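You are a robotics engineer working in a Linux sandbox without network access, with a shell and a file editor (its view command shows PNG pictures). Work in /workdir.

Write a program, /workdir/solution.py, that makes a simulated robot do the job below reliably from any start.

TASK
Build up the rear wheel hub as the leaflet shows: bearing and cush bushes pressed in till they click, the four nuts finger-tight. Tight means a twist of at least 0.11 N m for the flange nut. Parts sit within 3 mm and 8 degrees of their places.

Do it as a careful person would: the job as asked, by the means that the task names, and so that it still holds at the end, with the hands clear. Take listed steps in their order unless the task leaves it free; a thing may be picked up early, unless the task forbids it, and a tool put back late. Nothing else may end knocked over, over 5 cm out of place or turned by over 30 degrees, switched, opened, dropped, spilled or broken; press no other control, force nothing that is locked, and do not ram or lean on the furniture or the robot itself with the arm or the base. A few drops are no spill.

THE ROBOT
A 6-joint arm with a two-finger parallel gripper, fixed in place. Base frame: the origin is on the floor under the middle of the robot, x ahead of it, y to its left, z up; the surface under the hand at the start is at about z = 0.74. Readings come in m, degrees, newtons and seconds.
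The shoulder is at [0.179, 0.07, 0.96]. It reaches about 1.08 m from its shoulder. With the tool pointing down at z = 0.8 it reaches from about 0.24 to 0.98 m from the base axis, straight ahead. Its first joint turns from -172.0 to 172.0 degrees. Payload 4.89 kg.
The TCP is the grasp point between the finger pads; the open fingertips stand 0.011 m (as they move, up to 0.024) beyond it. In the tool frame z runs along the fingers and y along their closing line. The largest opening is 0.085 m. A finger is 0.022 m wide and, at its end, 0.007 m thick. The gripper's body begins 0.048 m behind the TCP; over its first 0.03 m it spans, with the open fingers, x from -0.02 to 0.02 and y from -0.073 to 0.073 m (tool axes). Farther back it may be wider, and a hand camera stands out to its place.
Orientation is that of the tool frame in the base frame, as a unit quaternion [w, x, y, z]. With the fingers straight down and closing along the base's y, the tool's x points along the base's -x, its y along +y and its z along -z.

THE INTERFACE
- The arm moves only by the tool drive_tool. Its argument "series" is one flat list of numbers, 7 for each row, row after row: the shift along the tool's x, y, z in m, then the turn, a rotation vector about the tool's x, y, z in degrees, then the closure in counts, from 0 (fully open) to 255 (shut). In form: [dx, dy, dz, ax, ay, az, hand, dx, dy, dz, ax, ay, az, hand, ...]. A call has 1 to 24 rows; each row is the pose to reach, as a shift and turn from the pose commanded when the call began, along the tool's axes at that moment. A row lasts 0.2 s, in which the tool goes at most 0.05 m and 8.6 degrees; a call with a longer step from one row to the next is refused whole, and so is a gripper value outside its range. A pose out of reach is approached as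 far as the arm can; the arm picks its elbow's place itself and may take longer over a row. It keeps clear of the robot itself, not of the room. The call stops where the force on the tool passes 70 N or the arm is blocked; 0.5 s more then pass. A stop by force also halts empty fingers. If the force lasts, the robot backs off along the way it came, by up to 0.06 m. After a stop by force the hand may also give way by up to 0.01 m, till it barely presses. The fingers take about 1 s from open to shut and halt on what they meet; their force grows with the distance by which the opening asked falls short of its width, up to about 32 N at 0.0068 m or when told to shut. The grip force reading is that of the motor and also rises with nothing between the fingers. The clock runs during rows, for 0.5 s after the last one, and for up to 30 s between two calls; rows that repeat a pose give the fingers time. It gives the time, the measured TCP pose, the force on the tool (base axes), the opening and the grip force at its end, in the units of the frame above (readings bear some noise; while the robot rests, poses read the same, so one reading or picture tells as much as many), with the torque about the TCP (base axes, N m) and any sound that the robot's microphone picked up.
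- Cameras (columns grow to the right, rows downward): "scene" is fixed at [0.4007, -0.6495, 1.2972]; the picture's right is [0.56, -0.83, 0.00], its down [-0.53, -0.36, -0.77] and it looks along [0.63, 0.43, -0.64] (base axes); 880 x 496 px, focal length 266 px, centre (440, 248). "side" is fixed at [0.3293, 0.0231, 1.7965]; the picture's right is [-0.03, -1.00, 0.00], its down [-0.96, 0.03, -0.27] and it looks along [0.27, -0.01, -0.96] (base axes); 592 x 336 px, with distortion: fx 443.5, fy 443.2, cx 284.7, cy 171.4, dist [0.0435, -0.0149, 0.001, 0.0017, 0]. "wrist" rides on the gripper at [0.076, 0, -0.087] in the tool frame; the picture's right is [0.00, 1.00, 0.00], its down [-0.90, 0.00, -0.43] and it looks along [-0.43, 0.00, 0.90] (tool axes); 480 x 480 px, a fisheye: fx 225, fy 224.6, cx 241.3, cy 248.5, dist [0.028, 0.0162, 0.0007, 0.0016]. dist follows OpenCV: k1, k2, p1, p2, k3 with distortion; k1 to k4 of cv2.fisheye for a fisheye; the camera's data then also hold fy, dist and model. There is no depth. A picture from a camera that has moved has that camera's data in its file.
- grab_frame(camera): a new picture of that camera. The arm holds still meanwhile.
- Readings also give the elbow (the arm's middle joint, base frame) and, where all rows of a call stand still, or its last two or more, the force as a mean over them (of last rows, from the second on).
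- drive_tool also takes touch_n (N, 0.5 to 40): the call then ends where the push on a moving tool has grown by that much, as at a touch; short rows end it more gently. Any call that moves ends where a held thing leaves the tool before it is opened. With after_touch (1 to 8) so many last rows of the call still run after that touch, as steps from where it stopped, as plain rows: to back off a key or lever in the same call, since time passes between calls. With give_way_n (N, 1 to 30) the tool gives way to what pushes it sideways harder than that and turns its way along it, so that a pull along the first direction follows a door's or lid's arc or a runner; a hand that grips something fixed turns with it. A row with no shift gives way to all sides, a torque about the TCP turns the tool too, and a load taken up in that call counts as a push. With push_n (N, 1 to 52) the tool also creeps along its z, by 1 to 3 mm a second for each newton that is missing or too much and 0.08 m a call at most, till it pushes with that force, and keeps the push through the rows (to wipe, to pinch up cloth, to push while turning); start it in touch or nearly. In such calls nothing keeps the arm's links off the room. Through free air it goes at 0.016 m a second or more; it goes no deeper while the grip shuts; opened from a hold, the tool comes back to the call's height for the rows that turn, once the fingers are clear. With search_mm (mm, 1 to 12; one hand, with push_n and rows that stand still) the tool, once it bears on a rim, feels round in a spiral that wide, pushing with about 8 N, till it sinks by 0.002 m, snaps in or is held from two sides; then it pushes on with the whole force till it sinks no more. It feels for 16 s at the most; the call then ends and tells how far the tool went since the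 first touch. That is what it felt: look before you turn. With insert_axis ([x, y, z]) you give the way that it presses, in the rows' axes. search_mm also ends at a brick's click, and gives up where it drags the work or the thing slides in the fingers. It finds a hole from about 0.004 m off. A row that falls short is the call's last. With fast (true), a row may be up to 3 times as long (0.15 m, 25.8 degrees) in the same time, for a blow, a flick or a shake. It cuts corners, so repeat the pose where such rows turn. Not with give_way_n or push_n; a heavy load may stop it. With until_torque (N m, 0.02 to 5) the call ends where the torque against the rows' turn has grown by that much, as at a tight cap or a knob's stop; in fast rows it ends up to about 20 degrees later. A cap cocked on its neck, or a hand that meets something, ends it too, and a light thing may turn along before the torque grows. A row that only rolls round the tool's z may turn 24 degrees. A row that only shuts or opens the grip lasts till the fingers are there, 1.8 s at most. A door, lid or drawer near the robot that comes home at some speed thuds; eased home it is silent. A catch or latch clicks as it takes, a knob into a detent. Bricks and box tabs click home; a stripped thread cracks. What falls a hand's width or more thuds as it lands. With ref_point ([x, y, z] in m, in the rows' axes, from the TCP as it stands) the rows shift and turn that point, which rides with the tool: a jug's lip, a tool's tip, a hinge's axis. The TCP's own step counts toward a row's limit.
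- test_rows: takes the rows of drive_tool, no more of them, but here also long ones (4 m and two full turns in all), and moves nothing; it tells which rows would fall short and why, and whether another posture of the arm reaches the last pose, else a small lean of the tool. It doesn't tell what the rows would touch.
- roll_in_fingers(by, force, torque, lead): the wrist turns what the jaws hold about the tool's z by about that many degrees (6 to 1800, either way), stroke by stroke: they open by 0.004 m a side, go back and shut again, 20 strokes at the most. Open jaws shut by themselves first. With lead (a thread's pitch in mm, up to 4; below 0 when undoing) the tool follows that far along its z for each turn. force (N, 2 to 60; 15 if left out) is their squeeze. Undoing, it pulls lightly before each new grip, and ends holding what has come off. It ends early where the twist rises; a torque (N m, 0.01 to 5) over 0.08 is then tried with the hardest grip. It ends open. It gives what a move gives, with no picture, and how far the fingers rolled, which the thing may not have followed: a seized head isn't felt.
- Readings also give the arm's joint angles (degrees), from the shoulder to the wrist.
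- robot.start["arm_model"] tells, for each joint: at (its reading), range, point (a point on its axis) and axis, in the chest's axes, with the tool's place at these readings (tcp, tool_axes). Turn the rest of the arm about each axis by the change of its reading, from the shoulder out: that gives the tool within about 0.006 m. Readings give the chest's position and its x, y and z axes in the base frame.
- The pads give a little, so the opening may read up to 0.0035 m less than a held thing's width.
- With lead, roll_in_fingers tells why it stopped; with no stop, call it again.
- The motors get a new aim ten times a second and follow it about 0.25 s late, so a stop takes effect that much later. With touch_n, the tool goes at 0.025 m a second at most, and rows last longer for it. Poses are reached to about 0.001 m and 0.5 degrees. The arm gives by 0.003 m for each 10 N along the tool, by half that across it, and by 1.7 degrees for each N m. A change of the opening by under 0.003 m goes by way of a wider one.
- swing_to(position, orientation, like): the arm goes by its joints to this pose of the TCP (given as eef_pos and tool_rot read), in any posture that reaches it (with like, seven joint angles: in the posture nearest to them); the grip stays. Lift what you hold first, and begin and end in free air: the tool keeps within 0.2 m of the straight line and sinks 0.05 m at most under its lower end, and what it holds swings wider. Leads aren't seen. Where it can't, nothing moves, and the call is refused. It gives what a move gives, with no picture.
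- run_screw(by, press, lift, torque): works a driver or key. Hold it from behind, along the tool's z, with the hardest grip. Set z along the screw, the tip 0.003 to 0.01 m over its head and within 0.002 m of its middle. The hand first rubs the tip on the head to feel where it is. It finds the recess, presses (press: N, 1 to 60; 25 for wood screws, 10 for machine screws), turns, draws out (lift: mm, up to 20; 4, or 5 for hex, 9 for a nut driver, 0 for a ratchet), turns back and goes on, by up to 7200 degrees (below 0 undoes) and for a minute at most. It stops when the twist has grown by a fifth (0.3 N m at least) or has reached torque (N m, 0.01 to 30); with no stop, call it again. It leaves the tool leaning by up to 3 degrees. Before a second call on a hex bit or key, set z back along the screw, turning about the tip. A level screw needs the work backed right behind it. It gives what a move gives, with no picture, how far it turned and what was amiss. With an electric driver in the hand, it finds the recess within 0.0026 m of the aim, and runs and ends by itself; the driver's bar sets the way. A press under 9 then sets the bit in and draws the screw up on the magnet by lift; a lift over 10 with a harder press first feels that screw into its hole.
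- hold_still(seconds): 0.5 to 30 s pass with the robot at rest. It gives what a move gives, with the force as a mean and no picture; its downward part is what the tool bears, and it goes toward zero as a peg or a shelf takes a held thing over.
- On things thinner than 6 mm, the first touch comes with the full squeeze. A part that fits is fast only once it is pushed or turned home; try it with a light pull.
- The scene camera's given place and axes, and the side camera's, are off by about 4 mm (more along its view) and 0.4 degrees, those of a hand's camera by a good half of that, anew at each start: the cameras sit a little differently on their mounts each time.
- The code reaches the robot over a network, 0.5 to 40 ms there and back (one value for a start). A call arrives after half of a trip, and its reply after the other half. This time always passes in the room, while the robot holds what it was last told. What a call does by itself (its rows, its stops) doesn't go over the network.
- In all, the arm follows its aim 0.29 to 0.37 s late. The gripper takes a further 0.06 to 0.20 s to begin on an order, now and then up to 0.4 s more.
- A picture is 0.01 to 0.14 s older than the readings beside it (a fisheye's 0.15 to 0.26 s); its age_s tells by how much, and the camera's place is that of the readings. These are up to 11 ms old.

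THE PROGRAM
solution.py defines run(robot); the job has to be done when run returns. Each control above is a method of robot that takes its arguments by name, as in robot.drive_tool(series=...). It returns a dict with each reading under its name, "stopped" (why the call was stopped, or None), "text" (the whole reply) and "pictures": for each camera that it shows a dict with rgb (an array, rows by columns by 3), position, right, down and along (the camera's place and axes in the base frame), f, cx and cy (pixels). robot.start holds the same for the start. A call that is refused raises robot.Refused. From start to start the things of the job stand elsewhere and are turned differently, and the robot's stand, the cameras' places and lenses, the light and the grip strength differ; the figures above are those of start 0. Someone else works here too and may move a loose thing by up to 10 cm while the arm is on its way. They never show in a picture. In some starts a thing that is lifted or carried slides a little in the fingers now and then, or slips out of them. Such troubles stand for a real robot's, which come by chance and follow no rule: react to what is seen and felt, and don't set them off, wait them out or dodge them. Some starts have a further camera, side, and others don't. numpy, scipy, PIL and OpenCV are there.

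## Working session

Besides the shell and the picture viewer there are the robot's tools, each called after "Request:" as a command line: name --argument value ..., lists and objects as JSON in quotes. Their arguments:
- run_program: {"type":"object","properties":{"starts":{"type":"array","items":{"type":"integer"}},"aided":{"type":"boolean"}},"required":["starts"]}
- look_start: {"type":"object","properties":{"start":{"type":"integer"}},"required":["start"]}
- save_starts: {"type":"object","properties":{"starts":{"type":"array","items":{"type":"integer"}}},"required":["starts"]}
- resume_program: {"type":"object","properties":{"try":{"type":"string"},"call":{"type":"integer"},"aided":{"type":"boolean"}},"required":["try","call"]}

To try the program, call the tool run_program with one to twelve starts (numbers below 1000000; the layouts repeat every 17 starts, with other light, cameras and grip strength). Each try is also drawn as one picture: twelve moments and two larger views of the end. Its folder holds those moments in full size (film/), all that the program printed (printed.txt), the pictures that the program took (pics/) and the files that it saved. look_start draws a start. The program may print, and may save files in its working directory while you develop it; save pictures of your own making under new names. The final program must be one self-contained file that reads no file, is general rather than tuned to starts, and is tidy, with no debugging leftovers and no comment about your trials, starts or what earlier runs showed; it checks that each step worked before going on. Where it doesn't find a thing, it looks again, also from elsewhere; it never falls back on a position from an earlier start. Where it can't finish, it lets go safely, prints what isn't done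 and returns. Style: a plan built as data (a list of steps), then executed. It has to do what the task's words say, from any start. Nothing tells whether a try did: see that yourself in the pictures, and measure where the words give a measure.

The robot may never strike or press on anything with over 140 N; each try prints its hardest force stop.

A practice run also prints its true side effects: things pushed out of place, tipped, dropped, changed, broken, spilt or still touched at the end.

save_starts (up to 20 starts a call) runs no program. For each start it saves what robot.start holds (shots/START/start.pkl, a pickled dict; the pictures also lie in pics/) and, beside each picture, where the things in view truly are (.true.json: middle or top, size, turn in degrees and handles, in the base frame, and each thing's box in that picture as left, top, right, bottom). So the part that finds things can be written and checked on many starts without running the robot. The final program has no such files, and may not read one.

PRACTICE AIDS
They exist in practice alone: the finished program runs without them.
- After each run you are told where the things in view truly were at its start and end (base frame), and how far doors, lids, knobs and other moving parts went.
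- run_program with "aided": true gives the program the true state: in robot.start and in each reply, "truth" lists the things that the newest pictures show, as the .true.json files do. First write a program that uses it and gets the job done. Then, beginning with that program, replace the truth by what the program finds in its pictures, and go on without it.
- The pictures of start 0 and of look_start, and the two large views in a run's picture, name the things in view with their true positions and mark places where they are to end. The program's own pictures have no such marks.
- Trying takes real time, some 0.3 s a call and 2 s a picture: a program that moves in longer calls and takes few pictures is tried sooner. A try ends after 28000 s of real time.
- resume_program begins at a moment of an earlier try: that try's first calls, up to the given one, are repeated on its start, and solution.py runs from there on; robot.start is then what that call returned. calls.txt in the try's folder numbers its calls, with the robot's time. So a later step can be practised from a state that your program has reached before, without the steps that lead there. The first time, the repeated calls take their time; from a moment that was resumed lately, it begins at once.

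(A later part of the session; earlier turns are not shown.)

```bash
cd /workdir && wc -l src/* && cat dev/build.sh && cat dev/log.py && cat src/a_head* src/b_shapes* src/c_view*
```

```text
   41 src/a_head.py
  107 src/b_shapes.py
  196 src/c_view.py
  109 src/d_arm.py
   67 src/e_hub.py
  158 src/f_bench.py
  182 src/g_job.py
  166 src/h_steps.py
 1026 total
#!/bin/bash
cd /workdir
if [ "$1" = final ]; then cat src/[a-z]_*.py | grep -v '^ *LOG(' > solution.py; else cat src/[a-z]_*.py dev/log.py $1 > solution.py; fi
python3 -c "import solution" && wc -l solution.py


# ---- development log
import pickle
np.set_printoptions(precision=4, suppress=True, linewidth=200)
_NAMES = {'distance tube': TUBE, 'wheel bearing': BEARING, 'cush bush': BUSH, 'flange nut': NUT, 'axle collar': COLLAR, 'sprocket carrier': CARRIER, 'bright drive sprocket': SPROCKET}
_S = dict(log=None, shots=[], truth=[], n=0)
_print = print
def _w(*a):
    if _S['log'] is None: _S['log'] = open('log.txt', 'w')
    _print(*[round(float(x), 2) if isinstance(x, (float, np.floating)) else x for x in a], file=_S['log'], flush=True)
def print(*a):
    _w('PRINT', *a); _print(*a)
def _mm(v): return (np.asarray(v) * 1000).round(1).tolist()
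_call = Arm.call
def _logged(self, control, **k):
    r = _call(self, control, **k)
    _S['n'] += 1
    if self.reading.get('heard'): _w('      heard', self.reading['heard'], 'at', self.reading['clock'])
    if r and 'as much as was ask' not in r: _w('      stop:', r[:150])
    return r
Arm.call = _logged
def _look(self):
    r = self.robot.grab_frame(camera='wrist')
    _S['n'] += 1
    _S['truth'] = r.get('truth', [])
    _S['pic'] = r['pictures']['wrist']
    return View(r['pictures']['wrist'], self.pose, self.opening, self.mount)
Arm.look = _look
def _true(p, kind=None):
    T = [t for t in _S['truth'] if t['name'] in _NAMES and (kind is None or _NAMES[t['name']] is kind)]
    return min(T, key=lambda t: math.dist(t['centre'], p), default=None)
def _keep(tag, work, **k):
    a = work.arm
    _S['shots'].append(dict(tag=tag, pic=_S['pic'], place=a.place, axes=a.axes, yaw=a.pose.yaw, tilt=a.pose.tilt, opening=a.opening, mount=a.mount, top=work.hub.top, turn=work.hub.turn, truth=_S['truth'], clock=a.reading['clock'], **k))
    with open('shots.pkl', 'ab') as f: pickle.dump(_S['shots'].pop(), f)
def LOG(tag, work, *a):
    arm = work.arm; t = '%5.0f #%d %s' % (arm.reading['clock'], _S['n'], tag)
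    if tag == 'survey':
        _w(t, 'hub', work.hub.top, work.hub.turn, [p.kind.name[-4:] for p in work.bench.parts])
    elif tag == 'inspect':
        part, found, support = a
        T = _true((found or part).foot)
        _keep(tag, work, kind=part.kind.name, foot=part.foot, pturn=part.turn)
        _w(t, part.kind.name, '->', found and found.kind.name, support, 'yaw/tilt', round(arm.pose.yaw), round(arm.pose.tilt), 'at', (found or part).foot[:2], 'turn', found and found.turn,
           *(['| true', T['name'], _mm((found or part).foot[:2] - T['centre'][:2]), T['yaw'], T['tilt']] if T else []))
    elif tag == 'took':
        _w(t, work.held.kind.name, 'opening', arm.opening, 'foot', _mm(work.held.foot), 'off', _mm(arm.place - a[0].place), 'yaw/tilt', a[0].yaw, a[0].tilt)
    elif tag == 'inhand':
        arm.look(); h = work.held
        foot = arm.place + arm.axes @ h.foot
        _keep(tag, work, kind=h.kind.name, foot=foot, pturn=arm.pose.yaw + h.turn, hfoot=h.foot)
        T = _true(foot, h.kind)
        _w(t, 'opening', arm.opening, *(['true-thought', _mm((np.array(T['centre']) - foot - (T['size'][2] / 2 if T['tilt'] < 45 else 0) * UP) @ arm.axes), 'turn', wrap(T['yaw'] - arm.pose.yaw - h.turn, 90) * h.kind.square, 'tilt', T['tilt']] if T else []))
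    elif tag == 'lowered':
        h = work.held
        _w(t, a[0].name, 'reached', a[1] * 1000, 'off', _mm(arm.place + arm.axes @ h.foot - a[0].point(work.hub, a[1]))[:2], 'F', arm.reading['contact_force'])
    elif tag == 'top':
        _w(t, a[0].name, 'excess', a[1] * 1000, 'clicks', arm.clicks)
    elif tag == 'stroke':
        r = arm.reading
        _w(t, round(a[1]), _mm(arm.place - a[0].point(work.hub, 0)), 'lean', _mm(arm.axes[:2, 2]), 'F', r['contact_force'], 'T', r['torque'], 'op', r['opening'], 'STOP' if a[2] else '')
    elif tag in ('trouble', 'end') and work.hub:
        arm.look(); _keep(tag, work)
        _w(t, 'clicks', arm.clicks, [(x['name'][-4:], x['centre'], x['tilt']) for x in _S['truth'] if x['name'] in _NAMES and (x['tilt'] > 2 or tag == 'end' and apart(x['centre'], work.hub.top) > 0.06)])
    else:
        _w(t, *a)
"""Builds up the rear wheel hub as its leaflet shows. Lengths are in m, angles in degrees."""
import math
from dataclasses import dataclass, replace
from functools import cached_property

import cv2
import numpy as np
from scipy import ndimage
from scipy.optimize import least_squares
from scipy.spatial.transform import Rotation

UP = np.array([0.0, 0.0, 1.0])


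def heading(degrees):
    """The level unit vector that points this way."""
    return np.array([math.cos(math.radians(degrees)), math.sin(math.radians(degrees)), 0.0])


def bearing_of(vector):
    return math.degrees(math.atan2(vector[1], vector[0]))


def wrap(angle, period=360.0):
    return (angle + period / 2) % period - period / 2


def at_height(point, z):
    return np.array([point[0], point[1], z])


def apart(a, b):
    """The level distance between two points."""
    return math.hypot(a[0] - b[0], a[1] - b[1])


def ring(count, start=0.0):
    """Level unit vectors, evenly spread round a circle."""
    turn = np.radians(start) + np.arange(count) * 2 * np.pi / count
    return np.stack([np.cos(turn), np.sin(turn), 0 * turn], -1)


# ---------------------------------------------------------------- the parts and the hand


HUB_HEIGHT, BORE_DEPTH, PLATE_HALF, PLATE_HEIGHT, BOARD_HEIGHT, NOMINAL_TABLE = 0.088, 0.012, 0.08, 0.02, 0.014, 0.74
POCKET_RING, STUD_RING, THREAD_PITCH = 0.037, 0.043, 0.00125

# Round marks as (radius of their ring, own radius, turn of the ring); a ring has four marks, or one in the middle.
HUB_HOLES = ((0.0, 0.01865, 0), (POCKET_RING, 0.01115, 0))
SPROCKET_HOLES = ((0.0, 0.0223, 0), (0.049, 0.0112, 0), (STUD_RING, 0.0044, 45))


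def circle(centre, radius, count=40):
    return centre + radius * ring(count)


def mark_centres(marks, turn):
    """(centre, radius) of each mark of a pattern."""
    return [(spread * way, radius) for spread, radius, start in marks for way in ring(4 if spread else 1, turn + start)]


@dataclass(frozen=True)
class Kind:
    """A kind of part, as it stands on its foot."""
    name: str
    colour: str
    radius: float
    height: float
    width: float          # between the pads
    depth: float          # of the fingertips under its top
    body: tuple = ()      # (radius, height) of the circles that make its outline
    marks: tuple = ()     # what else shows, and at which heights
    mark_heights: tuple = ()
    aside: float = 0.0    # of the grip from its middle, along the closing line
    square: bool = False  # whether its turn matters, up to a quarter

    def outlines(self, turn):
        """Convex clouds of points round its foot whose outlines show in a picture."""
        body = [np.concatenate([circle(height * UP, radius) for radius, height in self.body])] if self.body else []
        return body + [np.concatenate([circle(centre + height * UP, radius, 24) for height in self.mark_heights])
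                       for centre, radius in mark_centres(self.marks, turn)]


TUBE = Kind("distance tube", "black", 0.009, 0.045, 0.018, 0.014, ((0.009, 0), (0.009, 0.045)))
BEARING = Kind("bearing", "blue", 0.0185, 0.012, 0.037, 0.0065, ((0.0185, 0), (0.0185, 0.012)))
BUSH = Kind("cush bush", "black", 0.011, 0.024, 0.022, 0.012, ((0.011, 0), (0.011, 0.024)))
NUT = Kind("flange nut", "brass", 0.009, 0.012, 0.015, 0.0065, ((0.009, 0), (0.009, 0.002), (0.0078, 0.012)))
COLLAR = Kind("axle collar", "brass", 0.01, 0.02, 0.02, 0.009, ((0.01, 0), (0.01, 0.02)))
CARRIER = Kind("sprocket carrier", "black", 0.054, 0.0375, 0.044, 0.0095, ((0.054, 0.018), (0.054, 0.026)),
               ((STUD_RING, 0.004, 45),), (0.026, 0.0415), square=True)
CARRIER_DISC = replace(CARRIER, marks=())
SPROCKET = Kind("sprocket", "bright", 0.073, 0.006, 0.0528, 0.007, (), SPROCKET_HOLES, (0.006,), aside=0.0457, square=True)
SMALL_KINDS = (TUBE, BEARING, BUSH, NUT, COLLAR)


def fingertip(opening):
    """How far the fingertips stand beyond the TCP."""
    return math.sqrt(0.057 ** 2 - (opening / 2 - 0.006) ** 2) - 0.03275


def hand_pieces(opening):
    """The hand as convex clouds of points in the tool frame: the fingers first, then the rest."""
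    def piece(near, far):
        """From one rectangle (x from, x to, y from, y to, z) to another."""
        slices = np.linspace(near, far, 2 + int(abs(far[4] - near[4]) / 0.01))
        return np.array([(x, y, z) for x0, x1, y0, y1, z in slices
                         for x in np.linspace(x0, x1, 5) for y in np.linspace(y0, y1, 2 + int((y1 - y0) / 0.008))])

    tip, pad, elbow = fingertip(opening), opening / 2, 0.064 + 0.1 * opening
    finger = [piece((-0.011, 0.011, pad, pad + 0.0075, tip), (-0.012, 0.012, pad, pad + 0.013, tip - 0.036)),
              piece((-0.015, 0.015, pad, pad + 0.029, tip - 0.036), (-0.02, 0.02, 0.01, elbow, -0.058))]
    return finger + [points * [1, -1, 1] for points in finger] + [
        piece((-0.02, 0.02, -0.03, 0.03, -0.048), (-0.02, 0.02, -elbow, elbow, -0.058)),
        piece((-0.02, 0.02, -elbow, elbow, -0.058), (-0.02, 0.02, -elbow, elbow, -0.088)),
        piece((-0.059, -0.02, -0.02, 0.02, -0.076), (-0.059, -0.02, -0.02, 0.02, -0.115)),
        piece((0.062, 0.092, -0.017, 0.017, -0.076), (0.04, 0.1, -0.017, 0.017, -0.1)),
        np.concatenate([circle(z * UP, 0.04, 24) for z in np.linspace(-0.088, -0.19, 6)]),
        np.concatenate([circle(z * UP, 0.06, 24) for z in np.linspace(-0.2, -0.3, 5)])]


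@dataclass
class Pose:
    """A pose of the TCP. yaw is the heading from the camera to the fingers; tilt leans the fingers that way."""
    place: np.ndarray
    yaw: float
    tilt: float = 0.0

    @property
    def axes(self):
        return Rotation.from_euler("ZY", [self.yaw, 180 - self.tilt], degrees=True).as_matrix()

    def shifted(self, by):
        return Pose(self.place + by, self.yaw, self.tilt)

    def backed_off(self, by):
        return self.shifted(-by * self.axes[:, 2])

    def to_room(self, points):
        return self.place + points @ self.axes.T

    def way_to(self, goal, step, turn):
        """Poses on the straight way to the goal, at most this step and turn apart."""
        swing = math.hypot(goal.yaw - self.yaw, goal.tilt - self.tilt)
        count = max(1, math.ceil(np.linalg.norm(goal.place - self.place) / step), math.ceil(swing / turn))
        return [Pose(self.place + (goal.place - self.place) * part, self.yaw + (goal.yaw - self.yaw) * part,
                     self.tilt + (goal.tilt - self.tilt) * part) for part in np.arange(1, count + 1) / count]


# ---------------------------------------------------------------- seeing


class View:
    """A picture of the wrist's fisheye camera; mount is the error of its given place (shift, rotation vector)."""

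    def __init__(self, picture, pose, opening, mount):
        self.image = picture["rgb"].astype(np.float32)
        u, _, vt = np.linalg.svd(np.array([picture["right"], picture["down"], picture["along"]], float).T)
        self.given = np.array(picture["position"], float), u @ vt
        self.focal = np.array([picture["f"], picture["fy"]])
        self.centre = np.array([picture["cx"], picture["cy"]])
        self.dist = picture["dist"]
        self.pose = pose
        self.correct(mount)
        self.clear = self._clear_of_hand(opening)

    def correct(self, mount):
        place, axes = self.given
        self.place = place + axes @ mount[:3]
        self.axes = axes @ Rotation.from_rotvec(mount[3:]).as_matrix()

    def _clear_of_hand(self, opening):
        clear = np.zeros(self.image.shape[:2], np.uint8)
        cv2.circle(clear, tuple(int(c) for c in self.centre), 236, 1, -1)
        for points in hand_pieces(opening)[:6]:
            cv2.fillConvexPoly(clear, cv2.convexHull(self.project(self.pose.to_room(points)).astype(np.int32)), 0)
        return cv2.erode(clear, np.ones((7, 7))).astype(np.float32)

    @cached_property
    def tint(self):
        """The logarithms of red and of blue over green, less those of the green table."""
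        colour = np.log(cv2.GaussianBlur(self.image, (0, 0), 0.6) + 6)
        tint = colour[..., ::2] - colour[..., 1:2]
        table = (tint.sum(-1) < -0.3) & (tint[..., 0] < 0) & (self.clear > 0)
        return tint - (np.median(tint[table], 0) if table.any() else -0.22)

    @cached_property
    def shade(self):
        """Brightness as a share of that of the table nearby."""
        table = (np.linalg.norm(self.tint, axis=-1) < 0.09) * self.clear
        green = self.image[..., 1]
        level = np.full_like(green, np.sum(green * table) / (np.sum(table) + 1))
        for size, least in ((30, 0.0), (8, 0.5)):
            weight = table * (green > least * level)
            level = (cv2.GaussianBlur(green * weight, (0, 0), size) + 0.01 * level) / (cv2.GaussianBlur(weight, (0, 0), size) + 0.01)
        return green / (level + 1)

    @cached_property
    def cover(self):
        """How far each pixel shows something else than the green table, from 0 to 1."""
        return np.clip(np.maximum((np.linalg.norm(self.tint, axis=-1) - 0.06) / 0.2, (0.85 - self.shade) / 0.5), 0, 1).astype(np.float32)

    def _stretch(self, angle):
        a, k = angle * angle, self.dist
        return 1 + a * (k[0] + a * (k[1] + a * (k[2] + a * k[3])))

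    def project(self, points):
        local = (np.asarray(points, float) - self.place) @ self.axes
        aside = np.hypot(local[..., 0], local[..., 1]) + 1e-12
        angle = np.arctan2(aside, local[..., 2])
        return local[..., :2] * (angle * self._stretch(angle) / aside)[..., None] * self.focal + self.centre

    def sample(self, image, points):
        """The values of one of this view's images at points in the room."""
        return values_at(image, self.project(points))

    def shows(self, points):
        return self.sample(self.clear, points) > 0.99


def values_at(image, pixels):
    grid = pixels.astype(np.float32).reshape(-1, pixels.shape[-2], 2)
    values = cv2.remap(image.astype(np.float32, copy=False), grid[..., 0], grid[..., 1], cv2.INTER_CUBIC)
    return values.reshape(pixels.shape[:-1] + image.shape[2:])


class Grid:
    """A level, square raster whose rows follow each other along the heading."""

    def __init__(self, centre, half, cell, turn=0.0):
        self.centre, self.cell, self.half = at_height(centre, 0), cell, round(half / cell)
        self.axes = np.array([heading(turn), heading(turn + 90)])
        self.shape = (2 * self.half + 1,) * 2

    def point(self, index, z):
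        return self.centre + (np.asarray(index) - self.half) * self.cell @ self.axes + z * UP

    def points(self, z):
        return self.point(np.moveaxis(np.indices(self.shape), 0, -1), z)

    def cells(self, points):
        index = np.rint((points - self.centre) @ self.axes.T / self.cell).astype(int) + self.half
        return tuple(np.moveaxis(np.clip(index, 0, 2 * self.half), -1, 0))


def match_holes(views, image_of, grid, z, holes, radius, turns):
    """Where a disc with these holes best matches the views: its middle, its turn and the likeness, up to 1."""
    points, local = grid.points(z), Grid((0, 0), radius, grid.cell, bearing_of(grid.axes[0])).points(0)
    disc = (np.linalg.norm(local, axis=-1) < radius).astype(np.float32)
    disc /= disc.sum()
    patterns = []
    for turn in turns:
        pattern = np.all([np.linalg.norm(local - centre, axis=-1) > size for centre, size in mark_centres(holes, turn)], 0)
        pattern = pattern - np.sum(pattern * disc)
        patterns.append((pattern * disc / np.sqrt(np.sum(pattern ** 2 * disc))).astype(np.float32))
    likeness = []
    for view in views:
        flat = view.sample(image_of(view), points)
        spread = np.sqrt(np.maximum(cv2.filter2D(flat * flat, -1, disc) - cv2.filter2D(flat, -1, disc) ** 2, 0) + 0.003)
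        weight = (cv2.filter2D(view.shows(points).astype(np.float32), -1, disc) > 0.85) / spread
        likeness.append([cv2.filter2D(flat, -1, pattern) * weight for pattern in patterns])
    if len(views) > 1:
        likeness = np.sort(ndimage.maximum_filter(np.array(likeness), size=(1, 1, 3, 3)), 0)[-2:]
    likeness = np.mean(likeness, 0)
    best = np.unravel_index(likeness.argmax(), likeness.shape)
    return grid.point(best[1:], z), turns[best[0]], likeness[best]


def brightness(view):
    return np.log(view.image.mean(-1) + 10)


def greyness(view):
    return -2 * np.linalg.norm(view.tint - (0.23, 0.17), axis=-1)


class Outline:
    """Evenly spread marks on the outline of a convex cloud of pixels, which follow the cloud as it moves."""

    def __init__(self, pixels):
        corners = cv2.convexHull(pixels.astype(np.float32), returnPoints=False).ravel()
        following = np.roll(corners, -1)
        sides = pixels[following] - pixels[corners]
        lengths = np.linalg.norm(sides, axis=1) + 1e-9
        ends = np.cumsum(lengths)
        marks = np.linspace(0, ends[-1], int(np.clip(ends[-1] / 2.5, 12, 64)), endpoint=False) + 1e-6
        side = np.searchsorted(ends, marks)
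        self.first, self.second = corners[side], following[side]
        self.part = (1 - (ends[side] - marks) / lengths[side])[:, None]
        self.normals = sides[side] @ [[0, -1], [1, 0]] / lengths[side, None]
        self.normals *= np.sign(np.sum(self.normals * (self.marks(pixels) - pixels.mean(0))))

    def marks(self, pixels):
        return pixels[self.first] * (1 - self.part) + pixels[self.second] * self.part

    def edges(self, view, pixels, reach, against_table):
        """The strongest edge within reach of each mark, and whether there is one; None where the hand is in the way."""
        offsets = np.arange(-reach - 1.5, reach + 1.6, 0.25)
        marks = self.marks(pixels)
        lines = marks[:, None] + offsets[:, None] * self.normals[:, None]
        if against_table:
            slope = -ndimage.gaussian_filter1d(values_at(view.cover, lines), 3, axis=1, order=1) * 4
        else:
            colours = np.sqrt(values_at(view.image, lines).clip(0)) / 4
            slope = np.linalg.norm(ndimage.gaussian_filter1d(colours, 2.5, axis=1, order=1), axis=2) * 4
        each, best = np.arange(len(marks)), slope[:, 6:-6].argmax(1) + 6
        before, peak, after = (slope[each, best + shift] for shift in (-1, 0, 1))
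        offset = offsets[best] + 0.125 * (before - after) / np.minimum(before - 2 * peak + after, -1e-9)
        seen = values_at(view.clear, marks) > 0.99
        return marks + offset[:, None] * self.normals, seen & (peak >= np.maximum(before, after)) & (peak > 0.06), seen


@dataclass
class Fit:
    values: np.ndarray
    support: float    # the share of the outline in view that lies on an edge
    error: float      # in pixels


def fit_outlines(views, clouds, guess, scale, reaches=(5, 2.5, 1.5), against_table=0):
    """Fits values, whose likely errors are scale, so that the outlines of clouds(view, values), in pixels, lie on edges.

    There is one round for each reach; so many first rounds as against_table says count only edges against the table.
    """
    guess, scale = np.array(guess, float), np.array(scale, float)
    steps = np.zeros(len(guess))
    for count, reach in enumerate(reaches):
        found = []
        for view in views:
            outlines = [(Outline(pixels), pixels) for pixels in clouds(view, guess + steps * scale)]
            found.append([(outline, *outline.edges(view, pixels, reach, count < against_table)) for outline, pixels in outlines])

        def misfit(trial):
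            return np.concatenate([np.sum((outline.marks(pixels) - edges) * outline.normals, 1)[good]
                                   for view, sets in zip(views, found)
                                   for pixels, (outline, edges, good, _) in zip(clouds(view, guess + trial * scale), sets)]
                                  + [0.05 * trial])

        solved = least_squares(misfit, steps, loss="soft_l1", f_scale=0.25, diff_step=None, max_nfev=8)
        steps = solved.x
    misses = np.abs(solved.fun[:-len(guess)])
    in_view = sum(seen.sum() for sets in found for *_, seen in sets)
    return Fit(guess + steps * scale, np.sum(misses < 0.9) / max(in_view, 8), np.mean(misses) if len(misses) else math.inf)
```

```bash
cd /workdir && cat src/d_arm* src/e_hub*
```

```text
# ---------------------------------------------------------------- moving

ARM_LENGTH, WRIST_LENGTH, WRIST_AHEAD, WRIST_ASIDE, WRIST_RANGE = 0.81, 0.242, 0.1, 0.133, 163


class Trouble(Exception):
    """Something has not gone as it should."""


class Arm:
    """The robot's controls in terms of poses; clicks counts the catches heard to take, less those heard to let go."""

    def __init__(self, robot):
        self.robot, self.reading = robot, robot.start
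        self.closure, self.clicks, self.mount = 0.0, 0, np.zeros(6)
        self.shoulder = np.add(self.reading["chest position"], self.reading["arm_model"]["point"][0])

    def call(self, control, **arguments):
        try:
            self.reading = getattr(self.robot, control)(**arguments)
        except self.robot.Refused as refusal:
            raise Trouble(f"{control} was refused: {refusal}") from refusal
        heard = self.reading.get("heard") or ""
        self.clicks += heard.count("snap") - heard.count("pop")
        return self.reading["stopped"]

    @property
    def place(self):
        return np.array(self.reading["eef_pos"], float)

    @property
    def axes(self):
        return Rotation.from_quat(np.roll(self.reading["tool_rot"], -1)).as_matrix()

    @property
    def opening(self):
        return self.reading["opening"]

    @property
    def pose(self):
        """The pose as measured, with the yaw counted as the wrist is wound."""
        joints = self.reading["joint angles"]
        wound = joints[0] - joints[-1]
        yaw = wound + wrap(bearing_of(self.axes[:, 1]) - 90 - wound)
        return Pose(self.place, yaw, math.degrees(math.asin(self.axes[:, 2] @ heading(yaw))))

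    def rows(self, steps):
        """The series for these steps, each a shift and a turn in the tool's axes."""
        return [float(number) for step in steps for number in (*step, self.closure)]

    def step_to(self, pose):
        turn = Rotation.from_matrix(self.axes.T @ pose.axes).as_rotvec(degrees=True)
        return *((pose.place - self.place) @ self.axes), *turn

    def drive(self, steps, **options):
        return self.call("drive_tool", series=self.rows(steps), **options)

    def first_joint(self, pose):
        """The angle of the first joint at this pose, and by how much the pose lies beyond arm's length."""
        wrist = pose.backed_off(WRIST_LENGTH).place - self.shoulder
        out = math.sqrt(max(wrist[0] ** 2 + wrist[1] ** 2 - WRIST_ASIDE ** 2, 0))
        angle = bearing_of(wrist) - math.degrees(math.atan2(WRIST_ASIDE, out))
        lean = math.atan2(pose.axes[:, 2] @ heading(angle), -pose.axes[2, 2])
        return angle, math.hypot(out - WRIST_AHEAD * math.cos(lean), wrist[2] - WRIST_AHEAD * math.sin(lean)) - ARM_LENGTH

    def reaches(self, pose):
        angle, beyond = self.first_joint(pose)
        return beyond <= 0 and abs(pose.yaw - angle) <= WRIST_RANGE

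    def within_reach(self, pose):
        """The pose, drawn in toward the shoulder as far as needed."""
        return pose.shifted(-1.2 * max(0, self.first_joint(pose)[1]) * heading(bearing_of(pose.place - self.shoulder)))

    def move(self, *goals, step=0.047):
        """Goes through free air on straight lines and comes to rest."""
        poses = [self.pose]
        for goal in goals:
            poses += poses[-1].way_to(goal, step, 7.8)
        poses = poses[1:] + poses[-1:]
        for first in range(0, len(poses), 22):
            if self.drive(map(self.step_to, poses[first:first + 22])):
                raise Trouble(f"the arm was stopped: {self.reading['stopped']}")

    def settle(self, goal):
        """Takes up a pose close by as exactly as the arm can."""
        self.call("swing_to", position=goal.place.tolist(), like=self.reading["joint angles"],
                  orientation=np.roll(Rotation.from_matrix(goal.axes).as_quat(), 1).tolist())

    def feel(self, shift, force, step=0.001):
        """Makes this shift slowly till the push has grown by this force; tells whether it has."""
        count = min(24, math.ceil(np.linalg.norm(shift) / step))
        return bool(self.drive([(*(shift @ self.axes) * (row + 1) / count, 0, 0, 0) for row in range(count)], touch_n=force))

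    def set_opening(self, opening):
        """Sets the opening that the next move takes up."""
        self.closure = float(np.clip(255 * (1 - opening / 0.085), 0, 255))

    def grip(self, opening):
        self.set_opening(opening)
        self.drive([np.zeros(6)])

    def look(self):
        return View(self.robot.grab_frame(camera="wrist")["pictures"]["wrist"], self.pose, self.opening, self.mount)

    def look_from(self, *poses):
        self.move(*poses)
        return self.look()


# ---------------------------------------------------------------- the hub


@dataclass
class Hub:
    """The middle of the hub's top face, and the heading from the bench's front to its back, in line with two pockets."""
    top: np.ndarray
    turn: float

    @property
    def table(self):
        return self.top[2] - HUB_HEIGHT

    def spot(self, back, left, height):
        """A point given from the hub's foot."""
        return self.top + back * heading(self.turn) + left * heading(self.turn + 90) + (height - HUB_HEIGHT) * UP

    def offsets(self, point):
        """How far a point lies behind the hub, and to its left."""
        return (point - self.top) @ heading(self.turn), (point - self.top) @ heading(self.turn + 90)


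def find_hub(arm):
    """Sweeps the room till the hub's holes show, and returns their rough place."""
    level = NOMINAL_TABLE + HUB_HEIGHT
    arm.set_opening(0.085)
    arm.move(Pose(at_height(arm.place, NOMINAL_TABLE + 0.36), arm.pose.yaw))
    for radius, bearings in ((0.55, (-65, -30, 5, 40)), (0.62, (-82, -48, -12, 22, 58))):
        bearings = sorted(bearings, reverse=bearing_of(arm.place) > np.mean(bearings))
        views = [arm.look_from(Pose(at_height(radius * heading(way), NOMINAL_TABLE + 0.36), way, 20)) for way in bearings]
        top, _, likeness = match_holes(views, brightness, Grid((0.45, 0), 0.85, 0.003), level, HUB_HOLES, 0.053, range(0, 90, 15))
        if likeness < 0.6:
            continue
        facing = bearing_of(top)
        view = arm.look_from(Pose(top + 0.2 * UP, facing), Pose(top + 0.11 * UP, facing))
        top, turn, likeness = match_holes([view], brightness, Grid(top, 0.085, 0.001), level, HUB_HOLES, 0.053, range(0, 90, 3))
        if likeness > 0.5:
            return Hub(top, facing + wrap(turn - facing, 90))
        arm.move(Pose(top + 0.27 * UP, facing))
    raise Trouble("the hub is nowhere to be seen")


def measure_hub(arm, hub):
    """Touches the hub and views it all round, which gives both its place and the error of the camera's mount."""
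    arm.set_opening(0)
    beside_pockets = hub.top + POCKET_RING * heading(hub.turn + 135)
    arm.move(Pose(beside_pockets + 0.05 * UP, hub.turn + 45))
    if not arm.feel(-0.045 * UP, 2):
        raise Trouble("the hub's top is not where it was seen")
    level = arm.place[2] - fingertip(0)
    arm.set_opening(0.085)
    hub = Hub(at_height(hub.top, level), hub.turn)
    views = [arm.look_from(Pose(hub.spot(back, left, HUB_HEIGHT + height), hub.turn + yaw)) for back, left, height, yaw in (
        (0, 0, 0.075, 45), (0, 0, 0.075, 120), (0, 0, 0.15, 90), (0, 0.08, 0.12, 0), (0, -0.08, 0.12, 0),
        (0, 0, 0.075, -40), (0, 0, 0.075, -120), (0, -0.06, 0.15, -90), (0, 0, 0.12, -20))]

    def holes(view, values):
        view.correct(values[3:])
        return [view.project(circle(at_height(values, level) + centre, radius)) for centre, radius in mark_centres(HUB_HOLES, values[2])]

    fit = fit_outlines(views, holes, [*hub.top[:2], hub.turn, *np.zeros(6)], [0.002, 0.002, 2, *[0.002] * 3, *[0.005] * 3], (7, 3, 1.5))
    if fit.support < 0.5:
        raise Trouble("the hub's holes do not show clearly")
    arm.mount = fit.values[3:]
    return Hub(at_height(fit.values, level), fit.values[2])
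```

```bash
cd /workdir && cat src/f_bench* src/g_job*
```

```text
# ---------------------------------------------------------------- the bench


@dataclass(eq=False)
class Part:
    """A loose part and the middle of its foot; until it has been seen from close by, its kind is a guess."""
    kind: Kind
    foot: np.ndarray
    turn: float = 0.0
    known: bool = False


def colour_at(views, points):
    red, blue = np.median([view.sample(view.tint, points).mean(0) for view in views], 0)
    return "blue" if blue - red > 0.2 else "brass" if red - blue > 0.27 else "black"


def fit_part(views, part, reaches):
    """The part as the views show it near where it is thought to be, and the share of its outline that fits."""
    kind, level = part.kind, part.foot[2]

    def clouds(view, values):
        return [view.project(points + at_height(values, level)) for points in kind.outlines(values[2])]

    fit = fit_outlines(views, clouds, [*part.foot[:2], part.turn], [0.003, 0.003, 3], reaches, 0 if kind.marks else 3)
    return Part(kind, at_height(fit.values, level), fit.values[2]), fit.support


def recognise(views, foot, reaches):
    """The small part that stands near this foot, and the share of its outline that fits."""
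    def coloured(kind, at):
        return colour_at(views, circle(at + 0.8 * kind.height * UP, 0.7 * kind.radius)) == kind.colour

    fits = [fit_part(views, Part(kind, foot), reaches) for kind in SMALL_KINDS if coloured(kind, foot)]
    return max([(part, support) for part, support in fits if coloured(part.kind, part.foot)], key=lambda fit: fit[1], default=(None, 0))


def find_sprocket(views, grid, table):
    """The sprocket, on its board or on the bare table, and its likeness."""
    top, turn, likeness = max((match_holes(views, greyness, grid, table + rest + SPROCKET.height, SPROCKET_HOLES, 0.066,
                                           np.arange(0, 90, 3000 * grid.cell)) for rest in (BOARD_HEIGHT, 0)), key=lambda match: match[2])
    return Part(SPROCKET, top - SPROCKET.height * UP, turn), likeness


def turn_of_carrier(view, foot):
    """The rough turn of the carrier, from where its studs shine."""
    rings = foot + 0.036 * UP + (STUD_RING + np.linspace(-0.003, 0.003, 5))[:, None, None] * ring(180)
    shine = np.where(view.shows(rings), view.sample(brightness(view), rings), np.nan)
    shine = np.nan_to_num(shine - np.nanmedian(shine)).mean(0).reshape(4, 45).sum(0)
    return 2 * ndimage.gaussian_filter1d(shine, 2, mode="wrap").argmax() - 45


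def examine(view, part, table):
    """What a close view shows where this part is thought to be, and the share of its outline that fits."""
    reaches = (8, 3, 1.5)
    if part.kind is SPROCKET:
        return fit_part([view], find_sprocket([view], Grid(part.foot, 0.085, 0.001), table)[0], reaches[1:])
    if part.kind is CARRIER:
        foot = fit_part([view], Part(CARRIER_DISC, part.foot), reaches)[0].foot
        return fit_part([view], Part(CARRIER, foot, turn_of_carrier(view, foot)), reaches[1:])
    return recognise([view], part.foot, reaches)


def disc(radius, size=None):
    span = np.arange(-round(size or radius), round(size or radius) + 1)
    return (np.hypot(span, span[:, None]) <= radius).astype(np.uint8)


def large_patches(mask, side):
    """What of the mask a square of so many cells a side can cover, turned any way."""
    span = np.arange(-side, side + 1)
    squares = [np.maximum(np.abs(span * x + span[:, None] * y), np.abs(span * y - span[:, None] * x)) <= side / 2
               for x, y, _ in ring(40)[:10]]
    return np.any([cv2.morphologyEx(mask.astype(np.uint8), cv2.MORPH_OPEN, square.astype(np.uint8)) for square in squares], 0)


def peaks(image, size, least):
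    return np.argwhere((image == ndimage.maximum_filter(image, size)) & (image > least))


class Bench:
    """A map of the bench round the hub, made from views of it: the loose parts, and how high other things stand."""

    def __init__(self, hub, views):
        self.hub, self.views = hub, views
        self.grid = Grid(hub.top, 0.56, 0.002, hub.turn)
        self.points = self.grid.points(hub.table)
        self.back, self.left = hub.offsets(self.points)
        self.plate = np.maximum(np.abs(self.back), np.abs(self.left)) < PLATE_HALF + 0.002
        self.covered = np.maximum(self.hull(0.004), self.hull(0.018) * self.hull(0.03)) * ~self.plate
        self.large = large_patches(self.covered > 0.4, 24)
        sprocket, likeness = find_sprocket(views, Grid(hub.top, 0.5, 0.003), hub.table)
        self.parts = self.find_carrier() + [sprocket] * int(likeness > 0.55) + self.find_small_parts()
        self.fixtures = self.fixture_heights()

    def hull(self, height):
        """How far each cell at this height is covered in all the views that show it."""
        points = self.points + height * UP
        return np.min([np.where(view.shows(points), view.sample(view.cover, points), 1) for view in self.views], 0).clip(0, 1)

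    def around(self, point, radius):
        return np.hypot(*np.moveaxis(self.points - point, -1, 0)[:2]) <= radius

    def best_views(self, point):
        """The nearest views in which neither the hand nor the hub hides the point."""
        def hidden(view):
            ray = point + np.linspace(0, 0.4, 40)[:, None] * (view.place - point) - self.hub.top
            return np.any((np.hypot(ray[:, 0], ray[:, 1]) < 0.07) & (ray[:, 2] < 0.01)) or not view.shows(circle(point, 0.012)).all()
        return sorted((view for view in self.views if not hidden(view)), key=lambda view: apart(view.place, point))[:3]

    def find_small_parts(self):
        small = self.covered * ~ndimage.binary_dilation(self.large, iterations=2) * (np.abs(self.left) < 0.53)
        parts = []
        for cell in peaks(cv2.GaussianBlur(small, (0, 0), 3.5), 11, 0.17):
            foot = self.grid.point(cell, self.hub.table)
            views = self.best_views(foot)
            part, support = recognise(views, foot, (4, 2, 1)) if views else (None, 0)
            if support > 0.4 and all(apart(part.foot, other.foot) > 0.015 for other in parts):
                parts.append(part)
        return parts

    def find_carrier(self):
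        covered = self.hull(0.022) * ~self.plate
        inner, rim = disc(26).astype(np.float32), (disc(37) - disc(30, 37)).astype(np.float32)
        roundness = cv2.filter2D(covered, -1, inner / inner.sum()) - cv2.filter2D(covered, -1, rim / rim.sum())
        return [Part(CARRIER, self.grid.point(cell, self.hub.table)) for cell in peaks(roundness, 30, 0.62)]

    def fixture_heights(self):
        """Unknown things count as low, but large ones at the back of the bench are leaflets, which lean back."""
        heights = np.where(self.covered > 0.4, 0.03, 0.0)
        for part in self.parts:
            if part.kind is SPROCKET:
                heights[self.around(part.foot, 0.125) & (heights > 0)] = 0.01
            else:
                heights[self.around(part.foot, 1.3 * part.kind.radius + 0.004)] = 0
        free = ndimage.binary_opening(heights < 0.02, np.ones((3, 3)))
        wall = np.percentile(np.max(np.where(free, self.back, -1), 0), 75)
        standing = self.large & ~free & (self.back > 0.14) & (self.back < wall - 0.02) & (free.mean(0) > 0.2)
        front = ndimage.grey_erosion(np.min(np.where(standing, self.back, 1), 0), 5)
        return np.max([heights, np.clip(2.9 * (self.back - front), 0, 0.28), self.plate * PLATE_HEIGHT, self.back > wall], 0).astype(np.float32)

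    def heights(self, tiers, but):
        """How high things stand over the table, but for one part; tiers are (radius, height) of the hub as built so far."""
        heights = self.fixtures.copy()
        things = [(self.hub.top, *tier) for tier in tiers] + [
            (part.foot, part.kind.radius + 0.002, part.foot[2] - self.hub.table + part.kind.height + 0.004) for part in self.parts if part is not but]
        for centre, radius, height in things:
            np.maximum(heights, height, out=heights, where=self.around(centre, radius))
        return heights

    def free_spot(self, tiers):
        """A roomy place within easy reach, not far from the hub."""
        room = ndimage.distance_transform_edt(self.heights(tiers, None) == 0) * self.grid.cell
        easy = self.around(np.zeros(3), 0.8) & ~self.around(np.zeros(3), 0.42) & (self.back < 0.05)
        merit = np.where(easy, np.minimum(room, 0.11) - 0.1 * np.hypot(self.back, self.left), -1)
        return self.grid.point(np.unravel_index(merit.argmax(), merit.shape), self.hub.table)


# ---------------------------------------------------------------- fetching parts

TRAVEL_HEIGHT, AISLE, FINGER_PLAY = 0.19, 0.1, 0.014
CAMERA_PLACE = np.array([0.076, 0, -0.087])


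@dataclass
class Held:
    """A part in the fingers: its foot in the tool frame, its turn less the tool's yaw, and the tilt that keeps it upright."""
    kind: Kind
    foot: np.ndarray
    turn: float
    tilt: float

    def pose_for(self, foot, yaw):
        pose = Pose(foot, yaw, self.tilt)
        return pose.shifted(-pose.axes @ self.foot)


def hover_over(grasp, kind):
    return grasp.backed_off(0.05 + 0.75 * min(kind.radius, 0.054))


class Workplace:
    """The arm at the bench: it knows the hub, what lies about, what it holds and which tries have failed where."""

    def __init__(self, robot):
        self.arm = Arm(robot)
        self.hub = self.bench = self.held = None
        self.tiers = [(0.069, 0.08), (0.056, HUB_HEIGHT + 0.002)]
        self.failures = []

    def travel(self, goal):
        """Goes to a pose over everything on the bench, keeping in front of the leaflets on the way."""
        def above(pose):
            return self.arm.within_reach(pose.shifted(max(0, self.hub.table + TRAVEL_HEIGHT - pose.place[2]) * UP))

        def in_aisle(pose):
            return self.arm.within_reach(pose.shifted(-max(0, self.hub.offsets(pose.place)[0] - AISLE) * heading(self.hub.turn)))

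        start, end = above(self.arm.pose), above(goal)
        self.arm.move(start, in_aisle(start), in_aisle(end), end, self.arm.within_reach(goal))

    def survey(self):
        self.arm.set_opening(0.085)
        views = []
        for back, left, tilt in ((0.06, 0, 10), (0.06, 0.3, 10), (-0.11, 0.3, 5), (-0.11, 0, 5), (-0.11, -0.3, 5), (0.06, -0.3, 10)):
            self.travel(Pose(self.hub.spot(back, left, 0.28), self.hub.turn, tilt))
            views.append(self.arm.look())
        self.bench = Bench(self.hub, views)
        LOG("survey", self)

    def failed_yaws(self, part):
        return [yaw for foot, yaw in self.failures if apart(foot, part.foot) < 0.02]

    def grasp_pose(self, part, yaw, tilt):
        kind = part.kind
        line = max(part.foot[2] + kind.height - kind.depth, self.hub.table + 0.001)
        pose = Pose(at_height(part.foot, line), yaw, tilt)
        return pose.shifted(pose.axes @ [-0.011 * math.sin(math.radians(tilt)), kind.aside, -fingertip(kind.width)])

    def plan_grasp(self, part, tilt_sets=((0,), (8, -8, 15, -15, 22, -22), (30, -30, 38, -38, 45, -45))):
        """The most upright grasp at which the hand is clear of everything else, with a good view of the part on the way."""
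        kind, grid, table = part.kind, self.bench.grid, self.hub.table
        heights = self.bench.heights(self.tiers, part)
        margins = [cv2.dilate(heights + 0.002 * cells * (heights > 0.03), disc(cells)) for cells in (1, 3, 6)]
        hand = np.concatenate(hand_pieces(kind.width + FINGER_PLAY))
        slack = np.where(hand[:, 2] < -0.03, 0.006, 0.0)
        facing, current, failed = bearing_of(part.foot), self.arm.pose.yaw, self.failed_yaws(part)
        yaws = part.turn + np.arange(-360, 361, 90) if kind.square else round(facing, -1) + np.arange(-180, 181, 10)

        def cost(grasp):
            if not self.arm.reaches(grasp):
                return math.inf
            hover = self.arm.within_reach(hover_over(grasp, kind))
            points = np.array([pose.to_room(hand) for pose in (grasp, grasp.backed_off(0.025), hover)])
            room = sum(np.all(points[..., 2] - table - slack > margin[grid.cells(points)]) for margin in margins)
            rim = circle(part.foot + 0.004 * UP, kind.radius + 0.002, 8)
            rays = rim + np.linspace(0.05, 1, 30)[:, None, None] * (hover.to_room(CAMERA_PLACE) - rim)
            hidden = np.any(rays[..., 2] - table < heights[grid.cells(rays)], 0).mean()
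            return ((math.inf, 1.5, 0.4, 0)[room] + 2 * hidden + abs(grasp.tilt) / 15 + abs(grasp.yaw - self.hub.turn) / 600
                    + min(abs(grasp.yaw - current), 20) / 100 + sum(3 * max(0, 1 - abs(grasp.yaw - yaw) / 50) for yaw in failed))

        for tilts in tilt_sets:
            best, grasp = min(((cost(grasp), grasp) for grasp in (self.grasp_pose(part, yaw, tilt) for yaw in yaws for tilt in tilts)),
                              key=lambda option: option[0])
            if best < math.inf:
                return grasp
        self.failures.append((part.foot, math.inf))
        raise Trouble(f"the hand cannot get at the {kind.name}")

    def hover(self, grasp, kind):
        self.arm.set_opening(kind.width + FINGER_PLAY)
        goal, now = self.arm.within_reach(hover_over(grasp, kind)), self.arm.pose
        if np.linalg.norm(goal.place - now.place) > 0.03 or math.hypot(goal.yaw - now.yaw, goal.tilt - now.tilt) > 15:
            self.travel(goal)

    def fail_at(self, part, why):
        self.failures.append((part.foot, self.arm.pose.yaw))
        raise Trouble(why)

    def choose(self, kind):
        """The likeliest part of this kind; the farther along the bench a thing lies, the likelier it is of another kit."""
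        if self.bench is None:
            self.survey()
        parts = [part for part in self.bench.parts if part.kind is kind or not (part.known or kind.square or part.kind.square)
                 and part.kind.colour == kind.colour]
        if not parts:
            raise Trouble(f"no {kind.name} is to be seen")
        return min(parts, key=lambda part: abs(self.hub.offsets(part.foot)[1]) + 0.12 * (part.kind is not kind and kind.colour != "brass")
                   + 0.3 * (part.kind is not kind and kind is TUBE) + 0.1 * len(self.failed_yaws(part)))

    def inspect(self, part):
        """Looks at a part from close by and corrects the map."""
        self.hover(self.plan_grasp(part), part.kind)
        found, support = examine(self.arm.look(), part, self.hub.table)
        LOG("inspect", self, part, found, support)
        if support < 0.5:
            self.fail_at(part, f"the {part.kind.name} is not where it was seen")
        part.kind, part.foot, part.turn, part.known = found.kind, found.foot, found.turn, True

    def take(self, part):
        arm, kind = self.arm, part.kind
        grasp = self.plan_grasp(part)
        self.hover(grasp, kind)
        approach = grasp.backed_off(kind.depth + 0.008)
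        arm.set_opening(kind.width + FINGER_PLAY)
        arm.move(approach)
        arm.settle(approach)
        if arm.feel(grasp.place - approach.place, 4, 0.003) and np.linalg.norm(arm.place - grasp.place) > 0.002:
            arm.move(hover_over(grasp, kind))
            self.fail_at(part, f"the fingers met something at the {kind.name}")
        arm.grip(0)
        if abs(arm.opening - kind.width) > 0.0035:
            arm.grip(kind.width + FINGER_PLAY)
            self.fail_at(part, f"the fingers missed the {kind.name}")
        foot = (part.foot - arm.place) @ arm.axes
        self.held = Held(kind, np.array([foot[0], -kind.aside, foot[2]]), part.turn - arm.pose.yaw, grasp.tilt)
        self.bench.parts.remove(part)
        LOG("took", self, grasp)
        arm.move(arm.within_reach(arm.pose.shifted(0.03 * UP)))
        self.check_hold()

    def check_hold(self):
        kind = self.held.kind
        if self.arm.opening < kind.width - 0.005:
            self.held = None
            raise Trouble(f"the {kind.name} has slipped out of the fingers")

    def let_go(self):
        """Opens the fingers a little and draws them back."""
        width, self.held = self.held.kind.width, None
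        self.arm.grip(width + 0.01)
        self.arm.move(self.arm.pose.backed_off(0.035))

    def put_down(self):
        """Sets what is held on a free place of the table."""
        part = Part(self.held.kind, self.bench.free_spot(self.tiers), self.hub.turn + self.held.turn, True)
        pose = self.held.pose_for(part.foot, self.plan_grasp(part, [(self.held.tilt,)]).yaw)
        self.travel(pose.shifted(0.02 * UP))
        self.arm.feel(-0.035 * UP, 2)
        self.check_hold()
        self.let_go()
        self.bench.parts.append(part)
        return part

    def fetch(self, kind):
        """Ends with a part of this kind held upright; one that can only be had at a slant is first moved to a better place."""
        while True:
            part = self.choose(kind)
            self.inspect(part)
            if part.kind is kind:
                break
        self.take(part)
        if self.held.tilt:
            part = self.put_down()
            self.inspect(part)
            self.take(part)
            if self.held.tilt or self.held.kind is not kind:
                raise Trouble(f"the {kind.name} cannot be held upright")
```

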